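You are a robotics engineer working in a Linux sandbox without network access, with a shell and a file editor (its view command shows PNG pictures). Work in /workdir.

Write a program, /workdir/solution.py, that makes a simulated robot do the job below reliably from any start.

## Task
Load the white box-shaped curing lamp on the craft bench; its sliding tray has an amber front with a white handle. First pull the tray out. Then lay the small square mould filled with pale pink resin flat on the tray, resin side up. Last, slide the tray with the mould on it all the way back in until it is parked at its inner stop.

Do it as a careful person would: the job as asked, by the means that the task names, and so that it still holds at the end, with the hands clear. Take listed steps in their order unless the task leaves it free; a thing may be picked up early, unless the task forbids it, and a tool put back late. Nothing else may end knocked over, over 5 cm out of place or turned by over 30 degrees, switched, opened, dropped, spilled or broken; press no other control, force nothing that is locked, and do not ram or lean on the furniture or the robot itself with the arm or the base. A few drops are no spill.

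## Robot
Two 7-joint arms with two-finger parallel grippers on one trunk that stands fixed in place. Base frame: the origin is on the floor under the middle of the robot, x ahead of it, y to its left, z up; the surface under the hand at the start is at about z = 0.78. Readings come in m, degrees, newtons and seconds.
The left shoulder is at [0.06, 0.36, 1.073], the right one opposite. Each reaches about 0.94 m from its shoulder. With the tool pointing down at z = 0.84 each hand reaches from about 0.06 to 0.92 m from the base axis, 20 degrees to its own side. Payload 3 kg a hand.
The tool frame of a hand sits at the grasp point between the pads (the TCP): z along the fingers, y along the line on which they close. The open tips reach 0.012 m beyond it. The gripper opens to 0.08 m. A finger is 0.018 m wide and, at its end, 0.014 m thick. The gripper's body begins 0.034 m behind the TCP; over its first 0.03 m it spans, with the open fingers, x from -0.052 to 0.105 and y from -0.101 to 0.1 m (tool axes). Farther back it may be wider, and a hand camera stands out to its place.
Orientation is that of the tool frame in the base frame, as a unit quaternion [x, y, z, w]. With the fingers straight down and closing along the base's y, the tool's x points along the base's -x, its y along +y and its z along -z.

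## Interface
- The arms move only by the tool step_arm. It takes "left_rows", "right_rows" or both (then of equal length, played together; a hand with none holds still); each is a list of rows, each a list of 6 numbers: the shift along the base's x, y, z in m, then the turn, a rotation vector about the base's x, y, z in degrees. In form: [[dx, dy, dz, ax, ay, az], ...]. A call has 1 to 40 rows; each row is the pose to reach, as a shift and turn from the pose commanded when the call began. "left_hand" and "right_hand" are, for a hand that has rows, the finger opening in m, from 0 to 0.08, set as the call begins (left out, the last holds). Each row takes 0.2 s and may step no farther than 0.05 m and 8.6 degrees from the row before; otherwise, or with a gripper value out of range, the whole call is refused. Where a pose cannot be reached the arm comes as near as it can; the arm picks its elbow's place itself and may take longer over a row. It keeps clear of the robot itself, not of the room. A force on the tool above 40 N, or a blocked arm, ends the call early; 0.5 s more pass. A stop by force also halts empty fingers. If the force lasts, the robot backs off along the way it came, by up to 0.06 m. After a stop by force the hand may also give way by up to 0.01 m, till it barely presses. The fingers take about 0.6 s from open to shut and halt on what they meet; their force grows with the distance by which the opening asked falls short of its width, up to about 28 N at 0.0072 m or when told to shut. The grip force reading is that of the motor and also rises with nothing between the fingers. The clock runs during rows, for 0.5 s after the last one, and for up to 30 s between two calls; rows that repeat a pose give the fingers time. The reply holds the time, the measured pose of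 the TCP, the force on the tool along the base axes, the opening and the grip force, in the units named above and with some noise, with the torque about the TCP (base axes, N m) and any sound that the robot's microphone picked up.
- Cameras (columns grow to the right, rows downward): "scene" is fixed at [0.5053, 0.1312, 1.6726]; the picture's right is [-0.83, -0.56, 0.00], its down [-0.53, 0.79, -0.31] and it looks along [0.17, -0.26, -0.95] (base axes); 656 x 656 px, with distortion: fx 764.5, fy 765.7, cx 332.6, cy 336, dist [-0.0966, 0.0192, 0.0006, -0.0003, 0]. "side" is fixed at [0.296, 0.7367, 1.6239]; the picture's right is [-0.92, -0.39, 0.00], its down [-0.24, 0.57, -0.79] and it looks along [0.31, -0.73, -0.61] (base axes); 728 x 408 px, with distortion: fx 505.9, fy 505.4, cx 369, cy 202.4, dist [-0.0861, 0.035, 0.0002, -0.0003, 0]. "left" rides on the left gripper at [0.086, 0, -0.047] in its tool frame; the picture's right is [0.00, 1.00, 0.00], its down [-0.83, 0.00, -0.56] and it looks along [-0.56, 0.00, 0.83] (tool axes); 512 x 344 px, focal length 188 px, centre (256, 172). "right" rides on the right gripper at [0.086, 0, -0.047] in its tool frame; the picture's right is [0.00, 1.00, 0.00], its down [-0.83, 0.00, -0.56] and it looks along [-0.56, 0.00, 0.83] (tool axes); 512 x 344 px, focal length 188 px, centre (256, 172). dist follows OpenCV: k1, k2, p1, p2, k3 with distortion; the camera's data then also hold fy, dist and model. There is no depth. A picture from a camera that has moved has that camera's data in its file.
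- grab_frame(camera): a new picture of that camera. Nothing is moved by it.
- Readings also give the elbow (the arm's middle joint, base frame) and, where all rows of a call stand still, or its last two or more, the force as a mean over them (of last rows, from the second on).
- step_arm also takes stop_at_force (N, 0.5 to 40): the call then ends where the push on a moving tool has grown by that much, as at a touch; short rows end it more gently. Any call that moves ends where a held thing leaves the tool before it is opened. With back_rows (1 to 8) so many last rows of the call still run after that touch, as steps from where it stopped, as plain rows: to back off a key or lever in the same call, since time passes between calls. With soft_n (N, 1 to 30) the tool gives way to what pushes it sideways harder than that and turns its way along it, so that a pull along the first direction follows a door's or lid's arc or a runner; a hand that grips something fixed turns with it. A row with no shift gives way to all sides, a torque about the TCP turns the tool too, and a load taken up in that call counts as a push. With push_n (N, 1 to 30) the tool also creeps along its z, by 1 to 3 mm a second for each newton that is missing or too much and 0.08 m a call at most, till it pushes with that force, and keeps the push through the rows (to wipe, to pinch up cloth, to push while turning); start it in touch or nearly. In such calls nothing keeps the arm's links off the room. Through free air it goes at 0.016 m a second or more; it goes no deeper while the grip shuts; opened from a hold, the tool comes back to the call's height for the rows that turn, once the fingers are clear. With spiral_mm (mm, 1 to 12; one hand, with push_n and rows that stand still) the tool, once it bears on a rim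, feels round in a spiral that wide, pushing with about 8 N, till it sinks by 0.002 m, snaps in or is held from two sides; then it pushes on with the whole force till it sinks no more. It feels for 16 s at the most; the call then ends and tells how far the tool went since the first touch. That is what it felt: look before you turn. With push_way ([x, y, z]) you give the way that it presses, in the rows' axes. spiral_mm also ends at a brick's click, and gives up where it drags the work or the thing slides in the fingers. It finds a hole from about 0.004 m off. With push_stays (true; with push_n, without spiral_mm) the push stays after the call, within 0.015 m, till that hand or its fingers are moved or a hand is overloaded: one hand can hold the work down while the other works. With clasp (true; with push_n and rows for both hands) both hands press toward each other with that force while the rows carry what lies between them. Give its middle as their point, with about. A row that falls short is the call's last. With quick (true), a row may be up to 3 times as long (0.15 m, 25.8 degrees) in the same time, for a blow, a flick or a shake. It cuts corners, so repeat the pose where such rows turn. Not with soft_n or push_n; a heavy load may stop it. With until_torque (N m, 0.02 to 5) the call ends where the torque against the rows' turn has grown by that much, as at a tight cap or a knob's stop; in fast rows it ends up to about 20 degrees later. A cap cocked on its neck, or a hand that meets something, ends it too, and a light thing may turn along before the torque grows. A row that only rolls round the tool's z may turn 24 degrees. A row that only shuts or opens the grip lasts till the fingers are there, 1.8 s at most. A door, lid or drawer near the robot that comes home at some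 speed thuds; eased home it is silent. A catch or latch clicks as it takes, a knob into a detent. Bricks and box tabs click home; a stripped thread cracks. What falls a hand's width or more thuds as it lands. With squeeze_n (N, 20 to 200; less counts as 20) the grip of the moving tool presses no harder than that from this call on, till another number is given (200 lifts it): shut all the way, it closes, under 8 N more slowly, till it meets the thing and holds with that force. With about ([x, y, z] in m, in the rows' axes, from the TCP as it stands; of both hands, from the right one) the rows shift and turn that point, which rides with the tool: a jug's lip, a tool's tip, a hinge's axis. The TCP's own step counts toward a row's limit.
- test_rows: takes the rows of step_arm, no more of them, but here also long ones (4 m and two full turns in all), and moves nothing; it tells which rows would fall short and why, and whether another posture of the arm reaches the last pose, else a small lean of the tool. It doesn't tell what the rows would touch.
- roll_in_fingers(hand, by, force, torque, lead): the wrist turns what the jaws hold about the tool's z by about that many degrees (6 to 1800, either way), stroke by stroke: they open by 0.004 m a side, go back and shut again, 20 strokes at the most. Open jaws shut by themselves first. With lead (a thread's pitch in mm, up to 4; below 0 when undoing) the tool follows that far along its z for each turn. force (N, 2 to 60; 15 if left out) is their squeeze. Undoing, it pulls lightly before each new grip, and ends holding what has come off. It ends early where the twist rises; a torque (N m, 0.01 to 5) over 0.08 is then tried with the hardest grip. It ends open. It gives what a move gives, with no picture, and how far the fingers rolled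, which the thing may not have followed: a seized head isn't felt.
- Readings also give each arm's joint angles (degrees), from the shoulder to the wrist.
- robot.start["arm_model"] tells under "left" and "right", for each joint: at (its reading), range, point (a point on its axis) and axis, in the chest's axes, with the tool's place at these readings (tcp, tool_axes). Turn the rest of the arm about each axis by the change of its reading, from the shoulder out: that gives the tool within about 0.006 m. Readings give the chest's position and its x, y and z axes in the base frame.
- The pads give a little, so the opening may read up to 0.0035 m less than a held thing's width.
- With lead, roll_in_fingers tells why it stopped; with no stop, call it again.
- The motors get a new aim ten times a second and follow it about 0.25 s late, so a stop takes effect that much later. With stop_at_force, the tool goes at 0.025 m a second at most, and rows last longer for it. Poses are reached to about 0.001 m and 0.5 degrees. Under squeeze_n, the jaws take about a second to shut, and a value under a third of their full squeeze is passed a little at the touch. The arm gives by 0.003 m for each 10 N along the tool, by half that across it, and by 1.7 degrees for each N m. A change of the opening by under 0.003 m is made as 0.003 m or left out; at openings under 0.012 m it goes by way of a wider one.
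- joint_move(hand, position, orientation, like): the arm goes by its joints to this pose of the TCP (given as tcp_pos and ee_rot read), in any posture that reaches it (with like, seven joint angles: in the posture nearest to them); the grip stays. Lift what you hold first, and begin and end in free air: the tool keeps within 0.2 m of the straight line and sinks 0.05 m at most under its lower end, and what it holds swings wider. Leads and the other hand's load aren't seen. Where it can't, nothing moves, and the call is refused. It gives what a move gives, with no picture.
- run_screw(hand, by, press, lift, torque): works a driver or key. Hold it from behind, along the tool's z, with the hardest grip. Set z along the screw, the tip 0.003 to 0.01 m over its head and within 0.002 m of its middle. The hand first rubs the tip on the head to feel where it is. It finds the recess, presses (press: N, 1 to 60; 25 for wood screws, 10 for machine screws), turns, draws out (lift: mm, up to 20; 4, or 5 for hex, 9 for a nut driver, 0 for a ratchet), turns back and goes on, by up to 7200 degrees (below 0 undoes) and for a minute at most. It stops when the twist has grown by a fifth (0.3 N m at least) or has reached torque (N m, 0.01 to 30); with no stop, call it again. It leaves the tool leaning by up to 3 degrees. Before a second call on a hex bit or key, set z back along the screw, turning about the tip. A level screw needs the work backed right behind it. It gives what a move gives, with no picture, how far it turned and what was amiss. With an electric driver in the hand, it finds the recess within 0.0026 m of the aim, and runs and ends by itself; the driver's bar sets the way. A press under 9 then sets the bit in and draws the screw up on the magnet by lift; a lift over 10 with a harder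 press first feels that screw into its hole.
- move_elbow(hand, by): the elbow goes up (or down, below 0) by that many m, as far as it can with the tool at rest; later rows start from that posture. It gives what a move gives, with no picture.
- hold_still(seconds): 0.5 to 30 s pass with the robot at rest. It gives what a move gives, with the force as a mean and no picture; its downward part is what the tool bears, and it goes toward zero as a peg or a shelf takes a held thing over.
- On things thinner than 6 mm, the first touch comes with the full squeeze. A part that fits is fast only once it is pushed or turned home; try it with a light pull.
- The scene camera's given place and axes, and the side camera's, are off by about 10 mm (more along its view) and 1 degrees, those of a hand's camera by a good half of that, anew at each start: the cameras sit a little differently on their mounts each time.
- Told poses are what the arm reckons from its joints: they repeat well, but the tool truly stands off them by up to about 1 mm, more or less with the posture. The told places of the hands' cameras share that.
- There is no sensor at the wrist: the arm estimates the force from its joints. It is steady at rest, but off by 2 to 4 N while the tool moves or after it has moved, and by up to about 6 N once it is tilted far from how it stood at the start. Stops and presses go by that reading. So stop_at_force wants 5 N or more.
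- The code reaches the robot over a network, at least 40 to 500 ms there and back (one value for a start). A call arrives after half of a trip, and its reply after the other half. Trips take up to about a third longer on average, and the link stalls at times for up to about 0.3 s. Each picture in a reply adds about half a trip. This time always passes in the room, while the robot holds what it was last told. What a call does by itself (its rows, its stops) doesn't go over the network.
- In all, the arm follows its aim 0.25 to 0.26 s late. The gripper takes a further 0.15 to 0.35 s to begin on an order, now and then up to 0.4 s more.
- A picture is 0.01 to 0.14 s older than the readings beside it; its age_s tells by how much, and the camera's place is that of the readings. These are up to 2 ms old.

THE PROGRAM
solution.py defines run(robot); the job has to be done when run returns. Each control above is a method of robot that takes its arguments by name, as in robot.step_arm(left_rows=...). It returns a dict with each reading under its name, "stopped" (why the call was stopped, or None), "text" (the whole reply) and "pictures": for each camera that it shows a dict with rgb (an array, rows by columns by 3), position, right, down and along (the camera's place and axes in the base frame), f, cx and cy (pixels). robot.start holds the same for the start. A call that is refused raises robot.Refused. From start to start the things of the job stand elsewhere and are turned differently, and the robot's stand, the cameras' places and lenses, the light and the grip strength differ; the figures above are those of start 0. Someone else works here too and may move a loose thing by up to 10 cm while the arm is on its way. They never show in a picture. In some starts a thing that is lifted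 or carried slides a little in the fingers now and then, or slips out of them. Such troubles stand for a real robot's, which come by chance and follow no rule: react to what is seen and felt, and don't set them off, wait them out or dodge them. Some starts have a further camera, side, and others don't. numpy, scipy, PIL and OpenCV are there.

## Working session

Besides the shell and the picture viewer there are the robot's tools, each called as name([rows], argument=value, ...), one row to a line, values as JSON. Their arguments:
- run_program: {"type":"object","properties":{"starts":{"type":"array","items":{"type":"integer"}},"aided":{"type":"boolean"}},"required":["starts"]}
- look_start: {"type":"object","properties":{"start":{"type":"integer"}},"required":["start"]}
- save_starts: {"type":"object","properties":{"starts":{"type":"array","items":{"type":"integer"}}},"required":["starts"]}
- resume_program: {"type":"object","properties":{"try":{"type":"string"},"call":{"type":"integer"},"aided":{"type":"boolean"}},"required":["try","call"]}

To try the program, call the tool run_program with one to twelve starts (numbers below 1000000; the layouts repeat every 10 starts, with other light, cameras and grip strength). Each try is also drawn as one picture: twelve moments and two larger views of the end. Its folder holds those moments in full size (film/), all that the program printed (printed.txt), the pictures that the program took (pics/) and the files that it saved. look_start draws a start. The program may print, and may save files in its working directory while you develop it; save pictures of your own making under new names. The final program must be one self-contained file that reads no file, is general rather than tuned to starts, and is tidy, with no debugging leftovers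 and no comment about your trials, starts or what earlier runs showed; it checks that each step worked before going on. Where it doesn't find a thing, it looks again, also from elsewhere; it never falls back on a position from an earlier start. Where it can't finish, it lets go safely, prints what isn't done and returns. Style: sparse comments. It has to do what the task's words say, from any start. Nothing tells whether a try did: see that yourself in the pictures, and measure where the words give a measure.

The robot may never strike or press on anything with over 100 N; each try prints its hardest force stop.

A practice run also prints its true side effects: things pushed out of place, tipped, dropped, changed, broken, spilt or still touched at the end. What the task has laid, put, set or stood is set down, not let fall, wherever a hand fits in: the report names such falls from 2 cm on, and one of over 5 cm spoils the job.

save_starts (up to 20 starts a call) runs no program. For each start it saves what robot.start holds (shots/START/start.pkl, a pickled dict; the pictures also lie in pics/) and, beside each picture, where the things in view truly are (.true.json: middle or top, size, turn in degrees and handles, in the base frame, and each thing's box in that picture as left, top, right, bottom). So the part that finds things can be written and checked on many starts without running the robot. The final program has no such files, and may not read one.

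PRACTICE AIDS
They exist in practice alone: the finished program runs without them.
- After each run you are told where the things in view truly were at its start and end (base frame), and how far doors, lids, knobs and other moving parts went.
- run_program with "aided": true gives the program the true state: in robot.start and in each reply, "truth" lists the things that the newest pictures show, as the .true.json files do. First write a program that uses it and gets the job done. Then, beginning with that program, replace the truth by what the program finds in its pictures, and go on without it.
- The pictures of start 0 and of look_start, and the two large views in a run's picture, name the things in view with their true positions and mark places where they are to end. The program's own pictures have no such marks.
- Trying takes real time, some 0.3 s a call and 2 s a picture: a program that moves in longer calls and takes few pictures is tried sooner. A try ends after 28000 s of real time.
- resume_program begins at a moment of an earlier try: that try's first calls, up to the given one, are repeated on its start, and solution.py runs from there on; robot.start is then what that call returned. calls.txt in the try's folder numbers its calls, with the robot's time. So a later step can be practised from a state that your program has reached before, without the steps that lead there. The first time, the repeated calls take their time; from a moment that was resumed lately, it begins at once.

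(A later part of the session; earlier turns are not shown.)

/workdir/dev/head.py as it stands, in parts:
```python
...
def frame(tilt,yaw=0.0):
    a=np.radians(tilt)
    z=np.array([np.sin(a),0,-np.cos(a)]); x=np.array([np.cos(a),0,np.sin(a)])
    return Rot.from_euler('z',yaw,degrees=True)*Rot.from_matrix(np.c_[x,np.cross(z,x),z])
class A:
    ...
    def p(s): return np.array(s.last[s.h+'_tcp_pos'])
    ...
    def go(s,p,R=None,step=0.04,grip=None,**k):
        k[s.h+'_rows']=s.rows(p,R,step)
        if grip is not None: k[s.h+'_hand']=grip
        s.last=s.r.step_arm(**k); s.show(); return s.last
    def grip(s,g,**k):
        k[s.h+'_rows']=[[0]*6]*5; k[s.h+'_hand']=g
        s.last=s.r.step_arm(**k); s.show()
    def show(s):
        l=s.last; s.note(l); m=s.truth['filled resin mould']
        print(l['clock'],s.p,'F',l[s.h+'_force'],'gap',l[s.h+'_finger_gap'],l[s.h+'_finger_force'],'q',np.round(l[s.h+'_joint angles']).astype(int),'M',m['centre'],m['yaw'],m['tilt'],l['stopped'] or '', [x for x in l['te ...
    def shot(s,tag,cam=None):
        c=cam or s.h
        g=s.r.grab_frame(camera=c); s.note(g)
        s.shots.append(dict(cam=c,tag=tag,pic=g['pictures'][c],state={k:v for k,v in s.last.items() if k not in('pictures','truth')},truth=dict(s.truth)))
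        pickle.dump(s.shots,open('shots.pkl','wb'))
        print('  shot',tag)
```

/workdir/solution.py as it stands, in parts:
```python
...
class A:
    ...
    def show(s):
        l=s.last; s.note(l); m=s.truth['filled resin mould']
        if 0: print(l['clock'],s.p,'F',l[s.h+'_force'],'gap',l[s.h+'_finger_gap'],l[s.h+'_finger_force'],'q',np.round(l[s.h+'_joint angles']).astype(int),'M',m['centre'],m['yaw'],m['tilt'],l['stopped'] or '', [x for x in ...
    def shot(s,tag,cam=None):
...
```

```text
truly, at the start (base frame, m): curing tray middle [0.894, -0.05, 0.797], slid to 0.0 (shut 0.0, open 0.115); filled resin mould middle [0.463, -0.143, 0.785], turned -78.0 degrees; rubber stamp middle [0.645, -0.36, 0.812], turned -112.0 degrees; brooch middle [0.642, -0.27, 0.785], turned -90.0 degrees; ink pad middle [0.73, -0.38, 0.787], turned -81.0 degrees; bangle middle [0.69, -0.2, 0.786], turned -90.0 degrees; order card middle [0.69, -0.5, 0.78], turned -90.0 degrees; heart bead board middle [0.652, 0.175, 0.783], turned -76.0 degrees; label roll middle [0.638, 0.32, 0.805], turned -90.0 degrees; label roll middle [0.688, 0.268, 0.805], turned -90.0 degrees; ultrasonic cleaner start button middle [0.814, -0.328, 0.828], slid to -0.0 (shut 0.0, open 0.002); fish bead board middle [0.672, 0.075, 0.783], turned -109.0 degrees; calculator clear key middle [0.639, -0.617, 0.798], slid to -0.0 (shut 0.0, open 0.002); heat press heat dial middle [0.782, 0.176, 0.838], turned to 0.0 degrees (shut 0.0, open 180.0); spent label roll middle [0.648, 0.388, 0.805], turned -90.0 degrees; calculator one key middle [0.666, -0.617, 0.798], slid to -0.0 (shut 0.0, open 0.002)
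truly, at the end (base frame, m): curing tray middle [0.862, -0.049, 0.797], slid to 0.0317 (shut 0.0, open 0.115); filled resin mould middle [0.463, -0.143, 0.785], turned -78.0 degrees; curing tray bed top [0.883, -0.049, 0.789], turned -90.0 degrees; uv lamp start button middle [0.895, -0.094, 0.865], slid to -0.0 (shut 0.0, open 0.002); uv lamp middle [0.935, -0.049, 0.822], turned -90.0 degrees; fish bead board middle [0.672, 0.075, 0.783], turned -109.0 degrees; bangle middle [0.69, -0.2, 0.786], turned -90.0 degrees; heat press heat dial middle [0.782, 0.176, 0.838], turned to 0.0 degrees (shut 0.0, open 180.0); heart bead board middle [0.652, 0.175, 0.783], turned -76.0 degrees; brooch middle [0.642, -0.27, 0.785], turned -90.0 degrees; ultrasonic cleaner middle [0.89, -0.3, 0.823], turned -90.0 degrees; ultrasonic cleaner lid middle [0.894, -0.3, 0.869], turned to -0.0 degrees (shut 0.0, open 100.0); ultrasonic cleaner start button middle [0.814, -0.328, 0.828], slid to -0.0 (shut 0.0, open 0.002); uv lamp cord middle [1.077, -0.089, 0.807]; heat press middle [0.883, 0.24, 0.821], turned -90.0 degrees; label roll middle [0.688, 0.268, 0.805], turned -90.0 degrees
truly, parts that move: curing tray slides from 0 (shut) to 115 (open) mm: 0 at the start, 0 to 107 on the way, 31.7 at the end; ultrasonic cleaner start button slides from 0 (shut) to 2 (open) mm: -0 at the start, -0 to -0 on the way, -0 at the end; calculator clear key slides from 0 (shut) to 2 (open) mm: -0 at the start, -0 to -0 on the way, -0 at the end; heat press heat dial turns from 0 (shut) to 180 (open) degrees: 0 at the start, 0 to 0 on the way, 0 at the end; calculator one key slides from 0 (shut) to 2 (open) mm: -0 at the start, -0 to -0 on the way, -0 at the end; press lever turns from 0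 (shut) to 32 (open) degrees: -0 at the start, -0 to -0 on the way, -0 at the end; calculator zero key slides from 0 (shut) to 2 (open) mm: -0 at the start, -0 to -0 on the way, -0 at the end; ultrasonic cleaner lid turns from 0 (shut) to 100 (open) degrees: -0 at the start, -0 to -0 on the way, -0 at the end
v 4 d -16.0 tray 14.7 lamp [0. 0. 0.] dF [ 2.9 -1.2 -1. ]
v 8 d -16.0 tray 16.3 lamp [0. 0. 0.] dF [ 3.3 -1.2  0.7]
v 16 d -24.0 tray 24.0 lamp [0. 0. 0.] dF [ 2.7 -1.2  0.7]
v 32 d -32.0 tray 31.6 lamp [0. 0. 0.] dF [1.8 0.8 0.2]
v 8 d -20.0 tray 20.4 lamp [0. 0. 0.] dF [2.1 0.6 1.3]
v 8 d 20.0 tray -19.6 lamp [0. 1. 0.] dF [-3.2  1.1 -0.1]
v 16 d 24.0 tray -23.8 lamp [0. 0. 0.] dF [-2.5  1.3 -0.9]
v 32 d 32.0 tray -31.3 lamp [0. 0. 0.] dF [-3.4 -0.6 -1.2]

start 5: the program ran to its end; ended at 48 s after 35 calls; force stops 0; side effects: none; picture: runs/005_start5/film.png
truly, at the start (base frame, m): curing tray middle [0.894, -0.05, 0.797], slid to 0.0 (shut 0.0, open 0.115); filled resin mould middle [0.605, -0.101, 0.785], turned 58.0 degrees; curing tray bed top [0.915, -0.05, 0.789], turned -90.0 degrees; brooch middle [0.642, -0.27, 0.785], turned -90.0 degrees; rubber stamp middle [0.645, -0.36, 0.812], turned -112.0 degrees; bangle middle [0.69, -0.2, 0.786], turned -90.0 degrees; label roll middle [0.638, 0.32, 0.805], turned -90.0 degrees; label roll middle [0.688, 0.268, 0.805], turned -90.0 degrees; ink pad middle [0.73, -0.38, 0.787], turned -81.0 degrees; heat press switch middle [0.774, 0.315, 0.83], turned to -0.0 degrees (shut 0.0, open 20.0); spent label roll middle [0.648, 0.388, 0.805], turned -90.0 degrees; heat press heat dial middle [0.782, 0.176, 0.838], turned to 0.0 degrees (shut 0.0, open 180.0); heart bead board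 middle [0.652, 0.175, 0.783], turned -76.0 degrees; ultrasonic cleaner start button middle [0.814, -0.328, 0.828], slid to -0.0 (shut 0.0, open 0.002); order card middle [0.69, -0.5, 0.78], turned -90.0 degrees; fish bead board middle [0.672, 0.075, 0.783], turned -109.0 degrees
truly, at the end (base frame, m): curing tray middle [0.864, -0.052, 0.797], slid to 0.0307 (shut 0.0, open 0.115); filled resin mould middle [0.605, -0.101, 0.785], turned 58.0 degrees; curing tray bed top [0.885, -0.053, 0.789], turned -93.0 degrees; uv lamp start button middle [0.893, -0.098, 0.865], slid to -0.0 (shut 0.0, open 0.002); uv lamp middle [0.935, -0.055, 0.822], turned -93.0 degrees; fish bead board middle [0.672, 0.075, 0.783], turned -109.0 degrees; bangle middle [0.69, -0.2, 0.786], turned -90.0 degrees; heat press heat dial middle [0.782, 0.176, 0.838], turned to 0.0 degrees (shut 0.0, open 180.0); heart bead board middle [0.652, 0.175, 0.783], turned -76.0 degrees; brooch middle [0.642, -0.27, 0.785], turned -90.0 degrees; ultrasonic cleaner middle [0.89, -0.3, 0.823], turned -90.0 degrees; ultrasonic cleaner lid middle [0.894, -0.3, 0.869], turned to -0.0 degrees (shut 0.0, open 100.0); ultrasonic cleaner start button middle [0.814, -0.328, 0.828], slid to -0.0 (shut 0.0, open 0.002); heat press middle [0.883, 0.24, 0.821], turned -90.0 degrees; uv lamp cord middle [1.077, -0.096, 0.807]; label roll middle [0.688, 0.268, 0.805], turned -90.0 degrees
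truly, parts that move: curing tray slides from 0 (shut) to 115 (open) mm: 0 at the start, 0 to 32 on the way, 30.7 at the end; heat press switch turns from 0 (shut) to 20 (open) degrees: -0 at the start, -0 to -0 on the way, -0 at the end; heat press heat dial turns from 0 (shut) to 180 (open) degrees: 0 at the start, 0 to 0 on the way, 0 at the end; ultrasonic cleaner start button slides from 0 (shut) to 2 (open) mm: -0 at the start, -0 to -0 on the way, -0 at the end; ultrasonic cleaner lid turns from 0 (shut) to 100 (open) degrees: -0 at the start, -0 to -0 on the way, -0 at the end; press lever turns from 0 (shut) to 32 (open) degrees: -0 at the start, -0 to -0 on the way, -0 at the end; uv lamp start button slides from 0 (shut) to 2 (open) mm: -0 at the start, -0 to -0 on the way, -0 at the end
v 4 d -16.0 tray 1.1 lamp [-14.   0.   0.] dF [1.6 0.  0.8]
v 8 d -16.0 tray 0.1 lamp [-15.  -2.   0.] dF [1.6 0.  1.2]
v 16 d -24.0 tray 0.7 lamp [-23.  -1.   0.] dF [ 5.  -1.3  1.4]
v 32 d -32.0 tray 12.4 lamp [-19.  -2.   0.] dF [ 4.2 -0.3  0.4]
v 8 d -20.0 tray 17.7 lamp [-2.  0.  0.] dF [ 3.3 -1.4 -0.5]
v 8 d 20.0 tray 0.0 lamp [19.  0.  0.] dF [ 0.2 -0.9  0.4]
v 16 d 24.0 tray -0.1 lamp [23.  0.  0.] dF [-2.8 -1.   0.8]
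v 32 d 32.0 tray -1.2 lamp [31.  0.  0.] dF [-0.2 -0.1  0.8]

start 6: the program ran to its end; ended at 56 s after 35 calls; force stops 0; side effects: none; picture: runs/005_start6/film.png
truly, at the start (base frame, m): curing tray middle [0.894, -0.1, 0.797], slid to 0.0 (shut 0.0, open 0.115); filled resin mould middle [0.565, -0.213, 0.785], turned 93.0 degrees; heart bead board middle [0.652, 0.125, 0.783], turned -76.0 degrees; label roll middle [0.638, 0.27, 0.805], turned -90.0 degrees; label roll middle [0.688, 0.218, 0.805], turned -90.0 degrees; fish bead board middle [0.672, 0.025, 0.783], turned -109.0 degrees; rubber stamp middle [0.645, -0.41, 0.812], turned -112.0 degrees; spent label roll middle [0.648, 0.338, 0.805], turned -90.0 degrees; heat press heat dial middle [0.782, 0.126, 0.838], turned to 0.0 degrees (shut 0.0, open 180.0); brooch middle [0.642, -0.32, 0.785], turned -90.0 degrees; heat press switch middle [0.774, 0.265, 0.83], turned to -0.0 degrees (shut 0.0, open 20.0); ink pad middle [0.73, -0.43, 0.787], turned -81.0 degrees; bangle middle [0.69, -0.25, 0.786], turned -90.0 degrees; order card middle [0.69, -0.55, 0.78], turned -90.0 degrees; ultrasonic cleaner start button middle [0.814, -0.378, 0.828], slid to -0.0 (shut 0.0, open 0.002); pin back middle [0.66, 0.425, 0.786], turned -90.0 degrees
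truly, at the end (base frame, m): curing tray middle [0.861, -0.099, 0.797], slid to 0.0299 (shut 0.0, open 0.115); filled resin mould middle [0.565, -0.213, 0.785], turned 93.0 degrees; curing tray bed top [0.882, -0.1, 0.789], turned -90.0 degrees; uv lamp start button middle [0.891, -0.145, 0.865], slid to -0.0 (shut 0.0, open 0.002); uv lamp middle [0.932, -0.1, 0.822], turned -90.0 degrees; fish bead board middle [0.672, 0.025, 0.783], turned -109.0 degrees; bangle middle [0.69, -0.25, 0.786], turned -90.0 degrees; heat press heat dial middle [0.782, 0.126, 0.838], turned to 0.0 degrees (shut 0.0, open 180.0); heart bead board middle [0.652, 0.125, 0.783], turned -76.0 degrees; brooch middle [0.642, -0.32, 0.785], turned -90.0 degrees; ultrasonic cleaner middle [0.89, -0.35, 0.823], turned -90.0 degrees; ultrasonic cleaner lid middle [0.894, -0.35, 0.869], turned to -0.0 degrees (shut 0.0, open 100.0); ultrasonic cleaner start button middle [0.814, -0.378, 0.828], slid to -0.0 (shut 0.0, open 0.002); uv lamp cord middle [1.075, -0.139, 0.807]; heat press middle [0.883, 0.19, 0.821], turned -90.0 degrees; label roll middle [0.688, 0.218, 0.805], turned -90.0 degrees
truly, parts that move: curing tray slides from 0 (shut) to 115 (open) mm: 0 at the start, 0 to 103.1 on the way, 29.9 at the end; heat press heat dial turns from 0 (shut) to 180 (open) degrees: 0 at the start, 0 to 0 on the way, 0 at the end; heat press switch turns from 0 (shut) to 20 (open) degrees: -0 at the start, -0 to -0 on the way, -0 at the end; ultrasonic cleaner start button slides from 0 (shut) to 2 (open) mm: -0 at the start, -0 to -0 on the way, -0 at the end; press lever turns from 0 (shut) to 32 (open) degrees: -0 at the start, -0 to -0 on the way, -0 at the end; calculator clear key slides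 from 0 (shut) to 2 (open) mm: -0 at the start, -0 to -0 on the way, -0 at the end; ultrasonic cleaner lid turns from 0 (shut) to 100 (open) degrees: -0 at the start, -0 to -0 on the way, -0 at the end; uv lamp start button slides from 0 (shut) to 2 (open) mm: -0 at the start, -0 to -0 on the way, -0 at the end
v 4 d -16.0 tray 13.7 lamp [-1.  0.  0.] dF [ 3.3 -1.5 -2.4]
v 8 d -16.0 tray 15.3 lamp [-1.  0.  0.] dF [ 4.2 -2.2 -2.4]
v 16 d -24.0 tray 23.2 lamp [-1.  0.  0.] dF [ 2.9 -1.3 -1.1]
v 32 d -32.0 tray 31.5 lamp [-1.  0.  0.] dF [ 3.1 -1.7 -1.1]
v 8 d -20.0 tray 19.4 lamp [0. 0. 0.] dF [ 1.6 -3.6 -1.4]
v 8 d 20.0 tray -17.7 lamp [0. 0. 0.] dF [-4.6 -2.6 -0.2]
v 16 d 24.0 tray -23.7 lamp [1. 0. 0.] dF [-4.  -2.8 -0.9]
v 32 d 32.0 tray -31.7 lamp [0. 0. 0.] dF [-5.3 -1.2  0.4]

start 7: the program ran to its end; ended at 58 s after 35 calls; force stops 0; side effects: none; picture: runs/005_start7/film.png
truly, at the start (base frame, m): curing tray middle [0.894, -0.1, 0.797], slid to 0.0 (shut 0.0, open 0.115); filled resin mould middle [0.465, -0.121, 0.785], turned -124.0 degrees; label roll middle [0.638, 0.27, 0.805], turned -90.0 degrees; label roll middle [0.688, 0.218, 0.805], turned -90.0 degrees; heart bead board middle [0.652, 0.125, 0.783], turned -76.0 degrees; brooch middle [0.642, -0.32, 0.785], turned -90.0 degrees; rubber stamp middle [0.645, -0.41, 0.812], turned -112.0 degrees; spent label roll middle [0.648, 0.338, 0.805], turned -90.0 degrees; heat press heat dial middle [0.782, 0.126, 0.838], turned to 0.0 degrees (shut 0.0, open 180.0); fish bead board middle [0.672, 0.025, 0.783], turned -109.0 degrees; heat press switch middle [0.774, 0.265, 0.83], turned to -0.0 degrees (shut 0.0, open 20.0); bangle middle [0.69, -0.25, 0.786], turned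 -90.0 degrees; ink pad middle [0.73, -0.43, 0.787], turned -81.0 degrees; pin back middle [0.66, 0.425, 0.786], turned -90.0 degrees; ultrasonic cleaner start button middle [0.814, -0.378, 0.828], slid to -0.0 (shut 0.0, open 0.002); heat press middle [0.883, 0.19, 0.821], turned -90.0 degrees
truly, at the end (base frame, m): curing tray middle [0.864, -0.101, 0.797], slid to 0.0373 (shut 0.0, open 0.115); filled resin mould middle [0.465, -0.121, 0.785], turned -124.0 degrees; curing tray bed top [0.885, -0.102, 0.789], turned -93.0 degrees; uv lamp start button middle [0.9, -0.148, 0.865], slid to -0.0 (shut 0.0, open 0.002); fish bead board middle [0.672, 0.025, 0.783], turned -109.0 degrees; uv lamp middle [0.942, -0.105, 0.822], turned -93.0 degrees; bangle middle [0.69, -0.25, 0.786], turned -90.0 degrees; heat press heat dial middle [0.782, 0.126, 0.838], turned to 0.0 degrees (shut 0.0, open 180.0); heart bead board middle [0.652, 0.125, 0.783], turned -76.0 degrees; brooch middle [0.642, -0.32, 0.785], turned -90.0 degrees; ultrasonic cleaner middle [0.89, -0.35, 0.823], turned -90.0 degrees; ultrasonic cleaner lid middle [0.894, -0.35, 0.869], turned to -0.0 degrees (shut 0.0, open 100.0); ultrasonic cleaner start button middle [0.814, -0.378, 0.828], slid to -0.0 (shut 0.0, open 0.002); heat press middle [0.883, 0.19, 0.821], turned -90.0 degrees; uv lamp cord middle [1.081, -0.147, 0.807]; label roll middle [0.688, 0.218, 0.805], turned -90.0 degrees
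truly, parts that move: curing tray slides from 0 (shut) to 115 (open) mm: 0 at the start, 0 to 38 on the way, 37.3 at the end; heat press heat dial turns from 0 (shut) to 180 (open) degrees: 0 at the start, 0 to 0 on the way, 0 at the end; heat press switch turns from 0 (shut) to 20 (open) degrees: -0 at the start, -0 to -0 on the way, -0 at the end; ultrasonic cleaner start button slides from 0 (shut) to 2 (open) mm: -0 at the start, -0 to -0 on the way, -0 at the end; press lever turns from 0 (shut) to 32 (open) degrees: -0 at the start, -0 to -0 on the way, -0 at the end; ultrasonic cleaner lid turns from 0 (shut) to 100 (open) degrees: -0 at the start, -0 to -0 on the way, -0 at the end; uv lamp start button slides from 0 (shut) to 2 (open) mm: -0 at the start, -0 to -0 on the way, -0 at the end
v 4 d -16.0 tray 9.6 lamp [-5.  0.  0.] dF [4.1 0.7 0.8]
v 8 d -16.0 tray 2.3 lamp [-13.  -1.   0.] dF [1.8 0.1 0.7]
v 16 d -24.0 tray 0.3 lamp [-24.  -1.   0.] dF [ 2.2 -0.4  0.2]
v 32 d -32.0 tray 10.3 lamp [-20.  -2.   0.] dF [4.2 0.3 0.7]
v 8 d -20.0 tray 15.4 lamp [-4. -1.  0.] dF [3.3 1.5 1.4]
v 8 d 20.0 tray 0.0 lamp [19. -1.  0.] dF [-0.8  1.2 -0.2]
v 16 d 24.0 tray -0.1 lamp [23.  1.  0.] dF [-1.3 -0.5 -1.9]
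v 32 d 32.0 tray -0.5 lamp [31.  0.  0.] dF [-1.3  0.  -0.7]

start 8: the program ran to its end; ended at 48 s after 35 calls; force stops 0; side effects: none; picture: runs/005_start8/film.png
truly, at the start (base frame, m): curing tray middle [0.944, -0.05, 0.797], slid to 0.0 (shut 0.0, open 0.115); filled resin mould middle [0.554, -0.043, 0.785], turned -21.0 degrees; heart bead board middle [0.702, 0.175, 0.783], turned -76.0 degrees; rubber stamp middle [0.695, -0.36, 0.812], turned -112.0 degrees; fish bead board middle [0.722, 0.075, 0.783], turned -109.0 degrees; brooch middle [0.692, -0.27, 0.785], turned -90.0 degrees; label roll middle [0.688, 0.32, 0.805], turned -90.0 degrees; label roll middle [0.738, 0.268, 0.805], turned -90.0 degrees; heat press heat dial middle [0.832, 0.176, 0.838], turned to 0.0 degrees (shut 0.0, open 180.0); bangle middle [0.74, -0.2, 0.786], turned -90.0 degrees; spent label roll middle [0.698, 0.388, 0.805], turned -90.0 degrees; ink pad middle [0.78, -0.38, 0.787], turned -81.0 degrees; heat press switch middle [0.824, 0.315, 0.83], turned to -0.0 degrees (shut 0.0, open 20.0); order card middle [0.74, -0.5, 0.78], turned -90.0 degrees; ultrasonic cleaner start button middle [0.864, -0.328, 0.828], slid to -0.0 (shut 0.0, open 0.002)
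truly, at the end (base frame, m): curing tray middle [0.912, -0.05, 0.797], slid to 0.032 (shut 0.0, open 0.115); filled resin mould middle [0.554, -0.043, 0.785], turned -21.0 degrees; curing tray bed top [0.933, -0.05, 0.789], turned -90.0 degrees; uv lamp start button middle [0.945, -0.095, 0.865], slid to -0.0 (shut 0.0, open 0.002); uv lamp middle [0.985, -0.05, 0.822], turned -90.0 degrees; fish bead board middle [0.722, 0.075, 0.783], turned -109.0 degrees; bangle middle [0.74, -0.2, 0.786], turned -90.0 degrees; heat press heat dial middle [0.832, 0.176, 0.838], turned to 0.0 degrees (shut 0.0, open 180.0); heart bead board middle [0.702, 0.175, 0.783], turned -76.0 degrees; brooch middle [0.692, -0.27, 0.785], turned -90.0 degrees; ultrasonic cleaner middle [0.94, -0.3, 0.823], turned -90.0 degrees; ultrasonic cleaner lid middle [0.944, -0.3, 0.869], turned to -0.0 degrees (shut 0.0, open 100.0); ultrasonic cleaner start button middle [0.864, -0.328, 0.828], slid to -0.0 (shut 0.0, open 0.002); uv lamp cord middle [1.127, -0.09, 0.807]; heat press middle [0.933, 0.24, 0.821], turned -90.0 degrees; label roll middle [0.738, 0.268, 0.805], turned -90.0 degrees
truly, parts that move: curing tray slides from 0 (shut) to 115 (open) mm: 0 at the start, 0 to 107.2 on the way, 32 at the end; heat press heat dial turns from 0 (shut) to 180 (open) degrees: 0 at the start, 0 to 0 on the way, 0 at the end; heat press switch turns from 0 (shut) to 20 (open) degrees: -0 at the start, -0 to -0 on the way, -0 at the end; ultrasonic cleaner start button slides from 0 (shut) to 2 (open) mm: -0 at the start, -0 to -0 on the way, -0 at the end; press lever turns from 0 (shut) to 32 (open) degrees: -0 at the start, -0 to -0 on the way, -0 at the end; ultrasonic cleaner lid turns from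 0 (shut) to 100 (open) degrees: -0 at the start, -0 to -0 on the way, -0 at the end; uv lamp start button slides from 0 (shut) to 2 (open) mm: -0 at the start, -0 to -0 on the way, -0 at the end; heat press lid turns from 0 (shut) to 92 (open) degrees: 92 at the start, 92 to 92 on the way, 92 at the end
v 4 d -16.0 tray 15.0 lamp [0. 0. 0.] dF [ 2.6 -2.1  1. ]
v 8 d -16.0 tray 16.0 lamp [0. 0. 0.] dF [ 2.  -2.2  0.3]
v 16 d -24.0 tray 24.5 lamp [0. 0. 0.] dF [ 2.8  0.2 -0.3]
v 32 d -32.0 tray 32.2 lamp [0. 0. 0.] dF [2.2 0.  0.3]
v 8 d -20.0 tray 19.5 lamp [-1.  0.  0.] dF [0.9 0.5 0.5]
v 8 d 20.0 tray -18.8 lamp [1. 0. 0.] dF [-2.9  0.4 -0.4]
v 16 d 24.0 tray -24.1 lamp [0. 0. 0.] dF [-3.5  0.1  0.6]
v 32 d 32.0 tray -32.2 lamp [0. 0. 0.] dF [-2.1  0.2  0.1]

start 9: the program ran to its end; ended at 46 s after 35 calls; force stops 0; side effects: none; picture: runs/005_start9/film.png
truly, at the start (base frame, m): curing tray middle [0.894, 0.0, 0.797], slid to 0.0 (shut 0.0, open 0.115); filled resin mould middle [0.545, -0.102, 0.785], turned 113.0 degrees; curing tray bed top [0.915, 0.0, 0.789], turned -90.0 degrees; rubber stamp middle [0.645, -0.31, 0.812], turned -112.0 degrees; heart bead board middle [0.652, 0.225, 0.783], turned -76.0 degrees; brooch middle [0.642, -0.22, 0.785], turned -90.0 degrees; label roll middle [0.638, 0.37, 0.805], turned -90.0 degrees; label roll middle [0.688, 0.318, 0.805], turned -90.0 degrees; fish bead board middle [0.672, 0.125, 0.783], turned -109.0 degrees; bangle middle [0.69, -0.15, 0.786], turned -90.0 degrees; spent label roll middle [0.648, 0.438, 0.805], turned -90.0 degrees; heat press heat dial middle [0.782, 0.226, 0.838], turned to 0.0 degrees (shut 0.0, open 180.0); ink pad middle [0.73, -0.33, 0.787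], turned -81.0 degrees; heat press switch middle [0.774, 0.365, 0.83], turned to -0.0 degrees (shut 0.0, open 20.0); ultrasonic cleaner start button middle [0.814, -0.278, 0.828], slid to -0.0 (shut 0.0, open 0.002); order card middle [0.69, -0.45, 0.78], turned -90.0 degrees
truly, at the end (base frame, m): curing tray middle [0.865, -0.003, 0.797], slid to 0.0374 (shut 0.0, open 0.115); filled resin mould middle [0.545, -0.102, 0.785], turned 113.0 degrees; curing tray bed top [0.886, -0.004, 0.789], turned -93.0 degrees; uv lamp start button middle [0.901, -0.05, 0.865], slid to -0.0 (shut 0.0, open 0.002); fish bead board middle [0.672, 0.125, 0.783], turned -109.0 degrees; uv lamp middle [0.943, -0.007, 0.822], turned -93.0 degrees; bangle middle [0.69, -0.15, 0.786], turned -90.0 degrees; heat press heat dial middle [0.782, 0.226, 0.838], turned to 0.0 degrees (shut 0.0, open 180.0); brooch middle [0.642, -0.22, 0.785], turned -90.0 degrees; heart bead board middle [0.652, 0.225, 0.783], turned -76.0 degrees; ultrasonic cleaner middle [0.89, -0.25, 0.823], turned -90.0 degrees; ultrasonic cleaner lid middle [0.894, -0.25, 0.869], turned to -0.0 degrees (shut 0.0, open 100.0); ultrasonic cleaner start button middle [0.814, -0.278, 0.828], slid to -0.0 (shut 0.0, open 0.002); heat press middle [0.883, 0.29, 0.821], turned -90.0 degrees; uv lamp cord middle [1.082, -0.048, 0.807]; label roll middle [0.688, 0.318, 0.805], turned -90.0 degrees
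truly, parts that move: curing tray slides from 0 (shut) to 115 (open) mm: 0 at the start, 0 to 37.8 on the way, 37.4 at the end; heat press heat dial turns from 0 (shut) to 180 (open) degrees: 0 at the start, 0 to 0 on the way, 0 at the end; heat press switch turns from 0 (shut) to 20 (open) degrees: -0 at the start, -0 to -0 on the way, -0 at the end; ultrasonic cleaner start button slides from 0 (shut) to 2 (open) mm: -0 at the start, -0 to -0 on the way, -0 at the end; press lever turns from 0 (shut) to 32 (open) degrees: -0 at the start, -0 to -0 on the way, -0 at the end; ultrasonic cleaner lid turns from 0 (shut) to 100 (open) degrees: -0 at the start, -0 to -0 on the way, -0 at the end; calculator clear key slides from 0 (shut) to 2 (open) mm: -0 at the start, -0 to -0 on the way, -0 at the end; uv lamp start button slides from 0 (shut) to 2 (open) mm: -0 at the start, -0 to -0 on the way, -0 at the end
v 4 d -16.0 tray 10.6 lamp [-3.  0.  0.] dF [ 6.7  1.6 -0.6]
v 8 d -16.0 tray 11.6 lamp [-5.  0.  0.] dF [ 7.   1.2 -1.8]
v 16 d -24.0 tray 0.4 lamp [-23.  -2.   0.] dF [ 5.3  0.1 -0.5]
v 32 d -32.0 tray 10.4 lamp [-21.  -2.   0.] dF [ 7.1  1.5 -1. ]
v 8 d -20.0 tray 4.8 lamp [-14.  -1.   0.] dF [ 6.9  2.  -2. ]
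v 8 d 20.0 tray 0.0 lamp [18. -1.  0.] dF [ 2.   3.2 -1.3]
v 16 d 24.0 tray -0.2 lamp [25.  0.  0.] dF [ 1.9  2.7 -1.6]
v 32 d 32.0 tray -0.2 lamp [31.  0.  0.] dF [ 1.5  2.9 -1.5]

start 10: the program ran to its end; ended at 55 s after 35 calls; force stops 0; side effects: none; picture: runs/005_start10/film.png
truly, at the start (base frame, m): curing tray middle [0.944, -0.05, 0.797], slid to 0.0 (shut 0.0, open 0.115); filled resin mould middle [0.625, -0.04, 0.785], turned -98.0 degrees; rubber stamp middle [0.695, -0.36, 0.812], turned -112.0 degrees; brooch middle [0.692, -0.27, 0.785], turned -90.0 degrees; label roll middle [0.738, 0.268, 0.805], turned -90.0 degrees; heart bead board middle [0.702, 0.175, 0.783], turned -76.0 degrees; label roll middle [0.688, 0.32, 0.805], turned -90.0 degrees; bangle middle [0.74, -0.2, 0.786], turned -90.0 degrees; heat press heat dial middle [0.832, 0.176, 0.838], turned to 0.0 degrees (shut 0.0, open 180.0); fish bead board middle [0.722, 0.075, 0.783], turned -109.0 degrees; ink pad middle [0.78, -0.38, 0.787], turned -81.0 degrees; spent label roll middle [0.698, 0.388, 0.805], turned -90.0 degrees; heat press switch middle [0.824, 0.315, 0.83], turned to -0.0 degrees (shut 0.0, open 20.0); order card middle [0.74, -0.5, 0.78], turned -90.0 degrees; ultrasonic cleaner start button middle [0.864, -0.328, 0.828], slid to -0.0 (shut 0.0, open 0.002); pin back middle [0.71, 0.475, 0.786], turned -90.0 degrees
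truly, at the end (base frame, m): curing tray middle [0.912, -0.05, 0.797], slid to 0.0318 (shut 0.0, open 0.115); filled resin mould middle [0.625, -0.04, 0.785], turned -98.0 degrees; curing tray bed top [0.933, -0.05, 0.789], turned -90.0 degrees; uv lamp start button middle [0.944, -0.095, 0.865], slid to -0.0 (shut 0.0, open 0.002); uv lamp middle [0.985, -0.05, 0.822], turned -90.0 degrees; fish bead board middle [0.722, 0.075, 0.783], turned -109.0 degrees; bangle middle [0.74, -0.2, 0.786], turned -90.0 degrees; heat press heat dial middle [0.832, 0.176, 0.838], turned to 0.0 degrees (shut 0.0, open 180.0); brooch middle [0.692, -0.27, 0.785], turned -90.0 degrees; heart bead board middle [0.702, 0.175, 0.783], turned -76.0 degrees; ultrasonic cleaner middle [0.94, -0.3, 0.823], turned -90.0 degrees; ultrasonic cleaner lid middle [0.944, -0.3, 0.869], turned to -0.0 degrees (shut 0.0, open 100.0); ultrasonic cleaner start button middle [0.864, -0.328, 0.828], slid to -0.0 (shut 0.0, open 0.002); uv lamp cord middle [1.127, -0.089, 0.807]; heat press middle [0.933, 0.24, 0.821], turned -90.0 degrees; label roll middle [0.738, 0.268, 0.805], turned -90.0 degrees
truly, parts that move: curing tray slides from 0 (shut) to 115 (open) mm: 0 at the start, 0 to 106.7 on the way, 31.8 at the end; heat press heat dial turns from 0 (shut) to 180 (open) degrees: 0 at the start, 0 to 0 on the way, 0 at the end; heat press switch turns from 0 (shut) to 20 (open) degrees: -0 at the start, -0 to -0 on the way, -0 at the end; ultrasonic cleaner start button slides from 0 (shut) to 2 (open) mm: -0 at the start, -0 to -0 on the way, -0 at the end; calculator clear key slides from 0 (shut) to 2 (open) mm: -0 at the start, -0 to -0 on the way, -0 at the end; ultrasonic cleaner lid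 turns from 0 (shut) to 100 (open) degrees: -0 at the start, -0 to -0 on the way, -0 at the end; calculator one key slides from 0 (shut) to 2 (open) mm: -0 at the start, -0 to -0 on the way, -0 at the end; calculator four key slides from 0 (shut) to 2 (open) mm: -0 at the start, -0 to -0 on the way, -0 at the end
v 4 d -16.0 tray 15.2 lamp [0. 0. 0.] dF [ 4.1  1.2 -1. ]
v 8 d -16.0 tray 16.2 lamp [0. 0. 0.] dF [5.2 0.3 0. ]
v 16 d -24.0 tray 23.9 lamp [0. 0. 0.] dF [ 4.2 -0.2 -0.7]
v 32 d -32.0 tray 31.6 lamp [0. 0. 0.] dF [ 6.  -0.7 -0.6]
v 8 d -20.0 tray 19.8 lamp [-1.  0.  0.] dF [5.7 0.  0.3]
v 8 d 20.0 tray -18.7 lamp [0. 0. 0.] dF [-1.   1.1 -0.8]
v 16 d 24.0 tray -24.3 lamp [0. 0. 0.] dF [-2.7 -0.1 -0.1]
v 32 d 32.0 tray -31.8 lamp [1. 0. 0.] dF [-2.6  2.1 -0.8]

start 11: the program ran to its end; ended at 52 s after 35 calls; force stops 0; side effects: none; picture: runs/005_start11/film.png
truly, at the start (base frame, m): curing tray middle [0.894, -0.1, 0.797], slid to 0.0 (shut 0.0, open 0.115); filled resin mould middle [0.574, -0.22, 0.785], turned -136.0 degrees; heart bead board middle [0.652, 0.125, 0.783], turned -76.0 degrees; fish bead board middle [0.672, 0.025, 0.783], turned -109.0 degrees; rubber stamp middle [0.645, -0.41, 0.812], turned -112.0 degrees; label roll middle [0.638, 0.27, 0.805], turned -90.0 degrees; label roll middle [0.688, 0.218, 0.805], turned -90.0 degrees; brooch middle [0.642, -0.32, 0.785], turned -90.0 degrees; ink pad middle [0.73, -0.43, 0.787], turned -81.0 degrees; heat press heat dial middle [0.782, 0.126, 0.838], turned to 0.0 degrees (shut 0.0, open 180.0); bangle middle [0.69, -0.25, 0.786], turned -90.0 degrees; order card middle [0.69, -0.55, 0.78], turned -90.0 degrees; ultrasonic cleaner start button middle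 [0.814, -0.378, 0.828], slid to -0.0 (shut 0.0, open 0.002); spent label roll middle [0.648, 0.338, 0.805], turned -90.0 degrees; heat press switch middle [0.774, 0.265, 0.83], turned to -0.0 degrees (shut 0.0, open 20.0); calculator clear key middle [0.639, -0.667, 0.798], slid to -0.0 (shut 0.0, open 0.002)
truly, at the end (base frame, m): curing tray middle [0.864, -0.101, 0.797], slid to 0.034 (shut 0.0, open 0.115); filled resin mould middle [0.574, -0.22, 0.785], turned -136.0 degrees; curing tray bed top [0.885, -0.102, 0.789], turned -92.0 degrees; uv lamp start button middle [0.897, -0.148, 0.865], slid to -0.0 (shut 0.0, open 0.002); fish bead board middle [0.672, 0.025, 0.783], turned -109.0 degrees; uv lamp middle [0.939, -0.104, 0.822], turned -92.0 degrees; bangle middle [0.69, -0.25, 0.786], turned -90.0 degrees; heat press heat dial middle [0.782, 0.126, 0.838], turned to 0.0 degrees (shut 0.0, open 180.0); heart bead board middle [0.652, 0.125, 0.783], turned -76.0 degrees; brooch middle [0.642, -0.32, 0.785], turned -90.0 degrees; ultrasonic cleaner middle [0.89, -0.35, 0.823], turned -90.0 degrees; ultrasonic cleaner lid middle [0.894, -0.35, 0.869], turned to -0.0 degrees (shut 0.0, open 100.0); ultrasonic cleaner start button middle [0.814, -0.378, 0.828], slid to -0.0 (shut 0.0, open 0.002); heat press middle [0.883, 0.19, 0.821], turned -90.0 degrees; uv lamp cord middle [1.079, -0.146, 0.807]; label roll middle [0.688, 0.218, 0.805], turned -90.0 degrees
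truly, parts that move: curing tray slides from 0 (shut) to 115 (open) mm: 0 at the start, 0 to 35.6 on the way, 34 at the end; heat press heat dial turns from 0 (shut) to 180 (open) degrees: 0 at the start, 0 to 0 on the way, 0 at the end; ultrasonic cleaner start button slides from 0 (shut) to 2 (open) mm: -0 at the start, -0 to -0 on the way, -0 at the end; heat press switch turns from 0 (shut) to 20 (open) degrees: -0 at the start, -0 to -0 on the way, -0 at the end; calculator clear key slides from 0 (shut) to 2 (open) mm: -0 at the start, -0 to -0 on the way, -0 at the end; ultrasonic cleaner lid turns from 0 (shut) to 100 (open) degrees: -0 at the start, -0 to -0 on the way, -0 at the end; uv lamp start button slides from 0 (shut) to 2 (open) mm: -0 at the start, -0 to -0 on the way, -0 at the end
v 4 d -16.0 tray 8.9 lamp [-5.  0.  0.] dF [6.1 3.1 0.2]
v 8 d -16.0 tray 3.2 lamp [-13.   0.   0.] dF [ 5.8  1.5 -0.2]
v 16 d -24.0 tray 0.6 lamp [-23.  -1.   0.] dF [ 6.4  1.4 -1.1]
v 32 d -32.0 tray 11.1 lamp [-21.  -2.   0.] dF [ 7.7  2.9 -0.8]
v 8 d -20.0 tray 11.8 lamp [-6. -1.  0.] dF [ 8.1  2.9 -0.8]
v 8 d 20.0 tray 0.0 lamp [18. -1.  0.] dF [ 0.   2.7 -1.4]
v 16 d 24.0 tray -0.1 lamp [23.  0.  0.] dF [1.1 3.6 1.3]
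v 32 d 32.0 tray -1.5 lamp [31.  1.  0.] dF [2.6 3.2 0. ]

start 12: the program ran to its end; ended at 48 s after 35 calls; force stops 0; side effects: none; picture: runs/005_start12/film.png
truly, at the start (base frame, m): curing tray middle [0.894, 0.0, 0.797], slid to 0.0 (shut 0.0, open 0.115); filled resin mould middle [0.58, -0.082, 0.785], turned -47.0 degrees; rubber stamp middle [0.645, -0.31, 0.812], turned -112.0 degrees; brooch middle [0.642, -0.22, 0.785], turned -90.0 degrees; ink pad middle [0.73, -0.33, 0.787], turned -81.0 degrees; heart bead board middle [0.652, 0.225, 0.783], turned -76.0 degrees; order card middle [0.69, -0.45, 0.78], turned -90.0 degrees; fish bead board middle [0.672, 0.125, 0.783], turned -109.0 degrees; ultrasonic cleaner start button middle [0.814, -0.278, 0.828], slid to -0.0 (shut 0.0, open 0.002); label roll middle [0.688, 0.318, 0.805], turned -90.0 degrees; label roll middle [0.638, 0.37, 0.805], turned -90.0 degrees; bangle middle [0.69, -0.15, 0.786], turned -90.0 degrees; heat press heat dial middle [0.782, 0.226, 0.838], turned to 0.0 degrees (shut 0.0, open 180.0); calculator clear key middle [0.639, -0.567, 0.798], slid to -0.0 (shut 0.0, open 0.002); calculator one key middle [0.666, -0.567, 0.798], slid to -0.0 (shut 0.0, open 0.002); calculator four key middle [0.693, -0.567, 0.798], slid to -0.0 (shut 0.0, open 0.002)
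truly, at the end (base frame, m): curing tray middle [0.864, -0.004, 0.797], slid to 0.0429 (shut 0.0, open 0.115); filled resin mould middle [0.58, -0.082, 0.785], turned -47.0 degrees; curing tray bed top [0.885, -0.004, 0.789], turned -92.0 degrees; uv lamp start button middle [0.906, -0.05, 0.865], slid to -0.0 (shut 0.0, open 0.002); fish bead board middle [0.672, 0.125, 0.783], turned -109.0 degrees; bangle middle [0.69, -0.15, 0.786], turned -90.0 degrees; uv lamp middle [0.948, -0.007, 0.822], turned -92.0 degrees; heat press heat dial middle [0.782, 0.226, 0.838], turned to 0.0 degrees (shut 0.0, open 180.0); brooch middle [0.642, -0.22, 0.785], turned -90.0 degrees; heart bead board middle [0.652, 0.225, 0.783], turned -76.0 degrees; ultrasonic cleaner middle [0.89, -0.25, 0.823], turned -90.0 degrees; ultrasonic cleaner lid middle [0.894, -0.25, 0.869], turned to -0.0 degrees (shut 0.0, open 100.0); ultrasonic cleaner start button middle [0.814, -0.278, 0.828], slid to -0.0 (shut 0.0, open 0.002); heat press middle [0.883, 0.29, 0.821], turned -90.0 degrees; uv lamp cord middle [1.084, -0.048, 0.807]; label roll middle [0.688, 0.318, 0.805], turned -90.0 degrees
truly, parts that move: curing tray slides from 0 (shut) to 115 (open) mm: 0 at the start, 0 to 45 on the way, 42.9 at the end; ultrasonic cleaner start button slides from 0 (shut) to 2 (open) mm: -0 at the start, -0 to -0 on the way, -0 at the end; heat press heat dial turns from 0 (shut) to 180 (open) degrees: 0 at the start, 0 to 0 on the way, 0 at the end; calculator clear key slides from 0 (shut) to 2 (open) mm: -0 at the start, -0 to -0 on the way, -0 at the end; calculator one key slides from 0 (shut) to 2 (open) mm: -0 at the start, -0 to -0 on the way, -0 at the end; calculator four key slides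 from 0 (shut) to 2 (open) mm: -0 at the start, -0 to -0 on the way, -0 at the end; ultrasonic cleaner lid turns from 0 (shut) to 100 (open) degrees: -0 at the start, -0 to -0 on the way, -0 at the end; calculator seven key slides from 0 (shut) to 2 (open) mm: -0 at the start, -0 to -0 on the way, -0 at the end
v 4 d -16.0 tray 12.6 lamp [-2.  0.  0.] dF [5.3 0.5 1. ]
v 8 d -16.0 tray 7.9 lamp [-8. -1.  0.] dF [ 3.1 -0.4  1.3]
v 16 d -24.0 tray 0.3 lamp [-23.  -2.   0.] dF [ 6.  -0.5  2. ]
v 32 d -32.0 tray 10.7 lamp [-20.  -1.   0.] dF [ 5.7 -0.5  1.2]
v 8 d -20.0 tray 13.5 lamp [-7. -2.  0.] dF [ 4.9 -0.6  1.3]
v 8 d 20.0 tray 0.0 lamp [20.  0.  0.] dF [-1.   1.4  0.4]
v 16 d 24.0 tray -0.2 lamp [23. -1.  0.] dF [-1.8  2.4  1.6]
v 32 d 32.0 tray -1.9 lamp [30.  0.  0.] dF [-4.3  1.6  1.9]
```

```bash
cd /workdir; cat > dev/mk.py <<'E'
import sys
head=open('/workdir/dev/head.py').read()
head=head.replace("        print(l['clock'],s.p","        if 0: print(l['clock'],s.p").replace("        print('  shot',tag)\n","")
open('/workdir/solution.py','w').write(head+sys.stdin.read())
E
python3 dev/mk.py <<'E'
def run(robot):
    a=A(robot,'right'); b=A(robot,'left')
    b.go([0.45,0.42,1.08]); a.last=b.last
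    H=np.array(a.truth['curing tray']['handles'][0])
    a.go([0.55,-0.25,1.02],frame(0,-90))
    a.go(H+[-0.24,0,0.17],frame(40))
    a.go(H+[-0.03,0,0.04],frame(38)); a.shot('pre')
    for dz,pitch in ((0.0015,0),(0.002,3)):
        H=np.array(a.truth['curing tray']['handles'][0]); s=a.truth['curing tray']['now']
        if s>0.01: break
        a.go(H+[0.005,0,0.002],frame(38),step=0.01); a.go(H+[0.005,0,0.002],frame(38),step=0.01)
        a.grip(0.0); f0=np.array(a.last['right_force']); t0=np.array(a.last['right_torque']); z0=a.p[2]
        a.last=robot.step_arm(right_rows=[[0,0,-dz,0,pitch,0]]*3)
        print('press',dz,pitch,'grip',a.last['right_finger_force'],'dF',np.round(np.array(a.last['right_force'])-f0,1),'dT',np.round(np.array(a.last['right_torque'])-t0,2),'dz %.1f'%(1000*(a.p[2]-z0)))
        for v,d in [(15,-0.0285)]*4+[(15,0.0285)]*4:
            n=int(round(abs(d)/(v*0.0002)))
            a.last=robot.step_arm(right_rows=[[d*k/n,0,0,0,0,0] for k in range(1,n+1)]); a.shot('slide')
            t=a.truth
            print(' tray %.1f'%(1000*t['curing tray']['now']),'hz',t['curing tray']['handles'][0][2],'lamp',t['uv lamp']['centre'],t['uv lamp']['yaw'],t['uv lamp']['tilt'],'dF',np.round(np.array(a.last['right_force'])-f0,1),'dz %.1f'%(1000*(a.p[2]-z0)))
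        a.grip(0.08); a.go(a.p+[-0.02,0,0.02]); a.shot('x')
E
```

```text
(no output)
```

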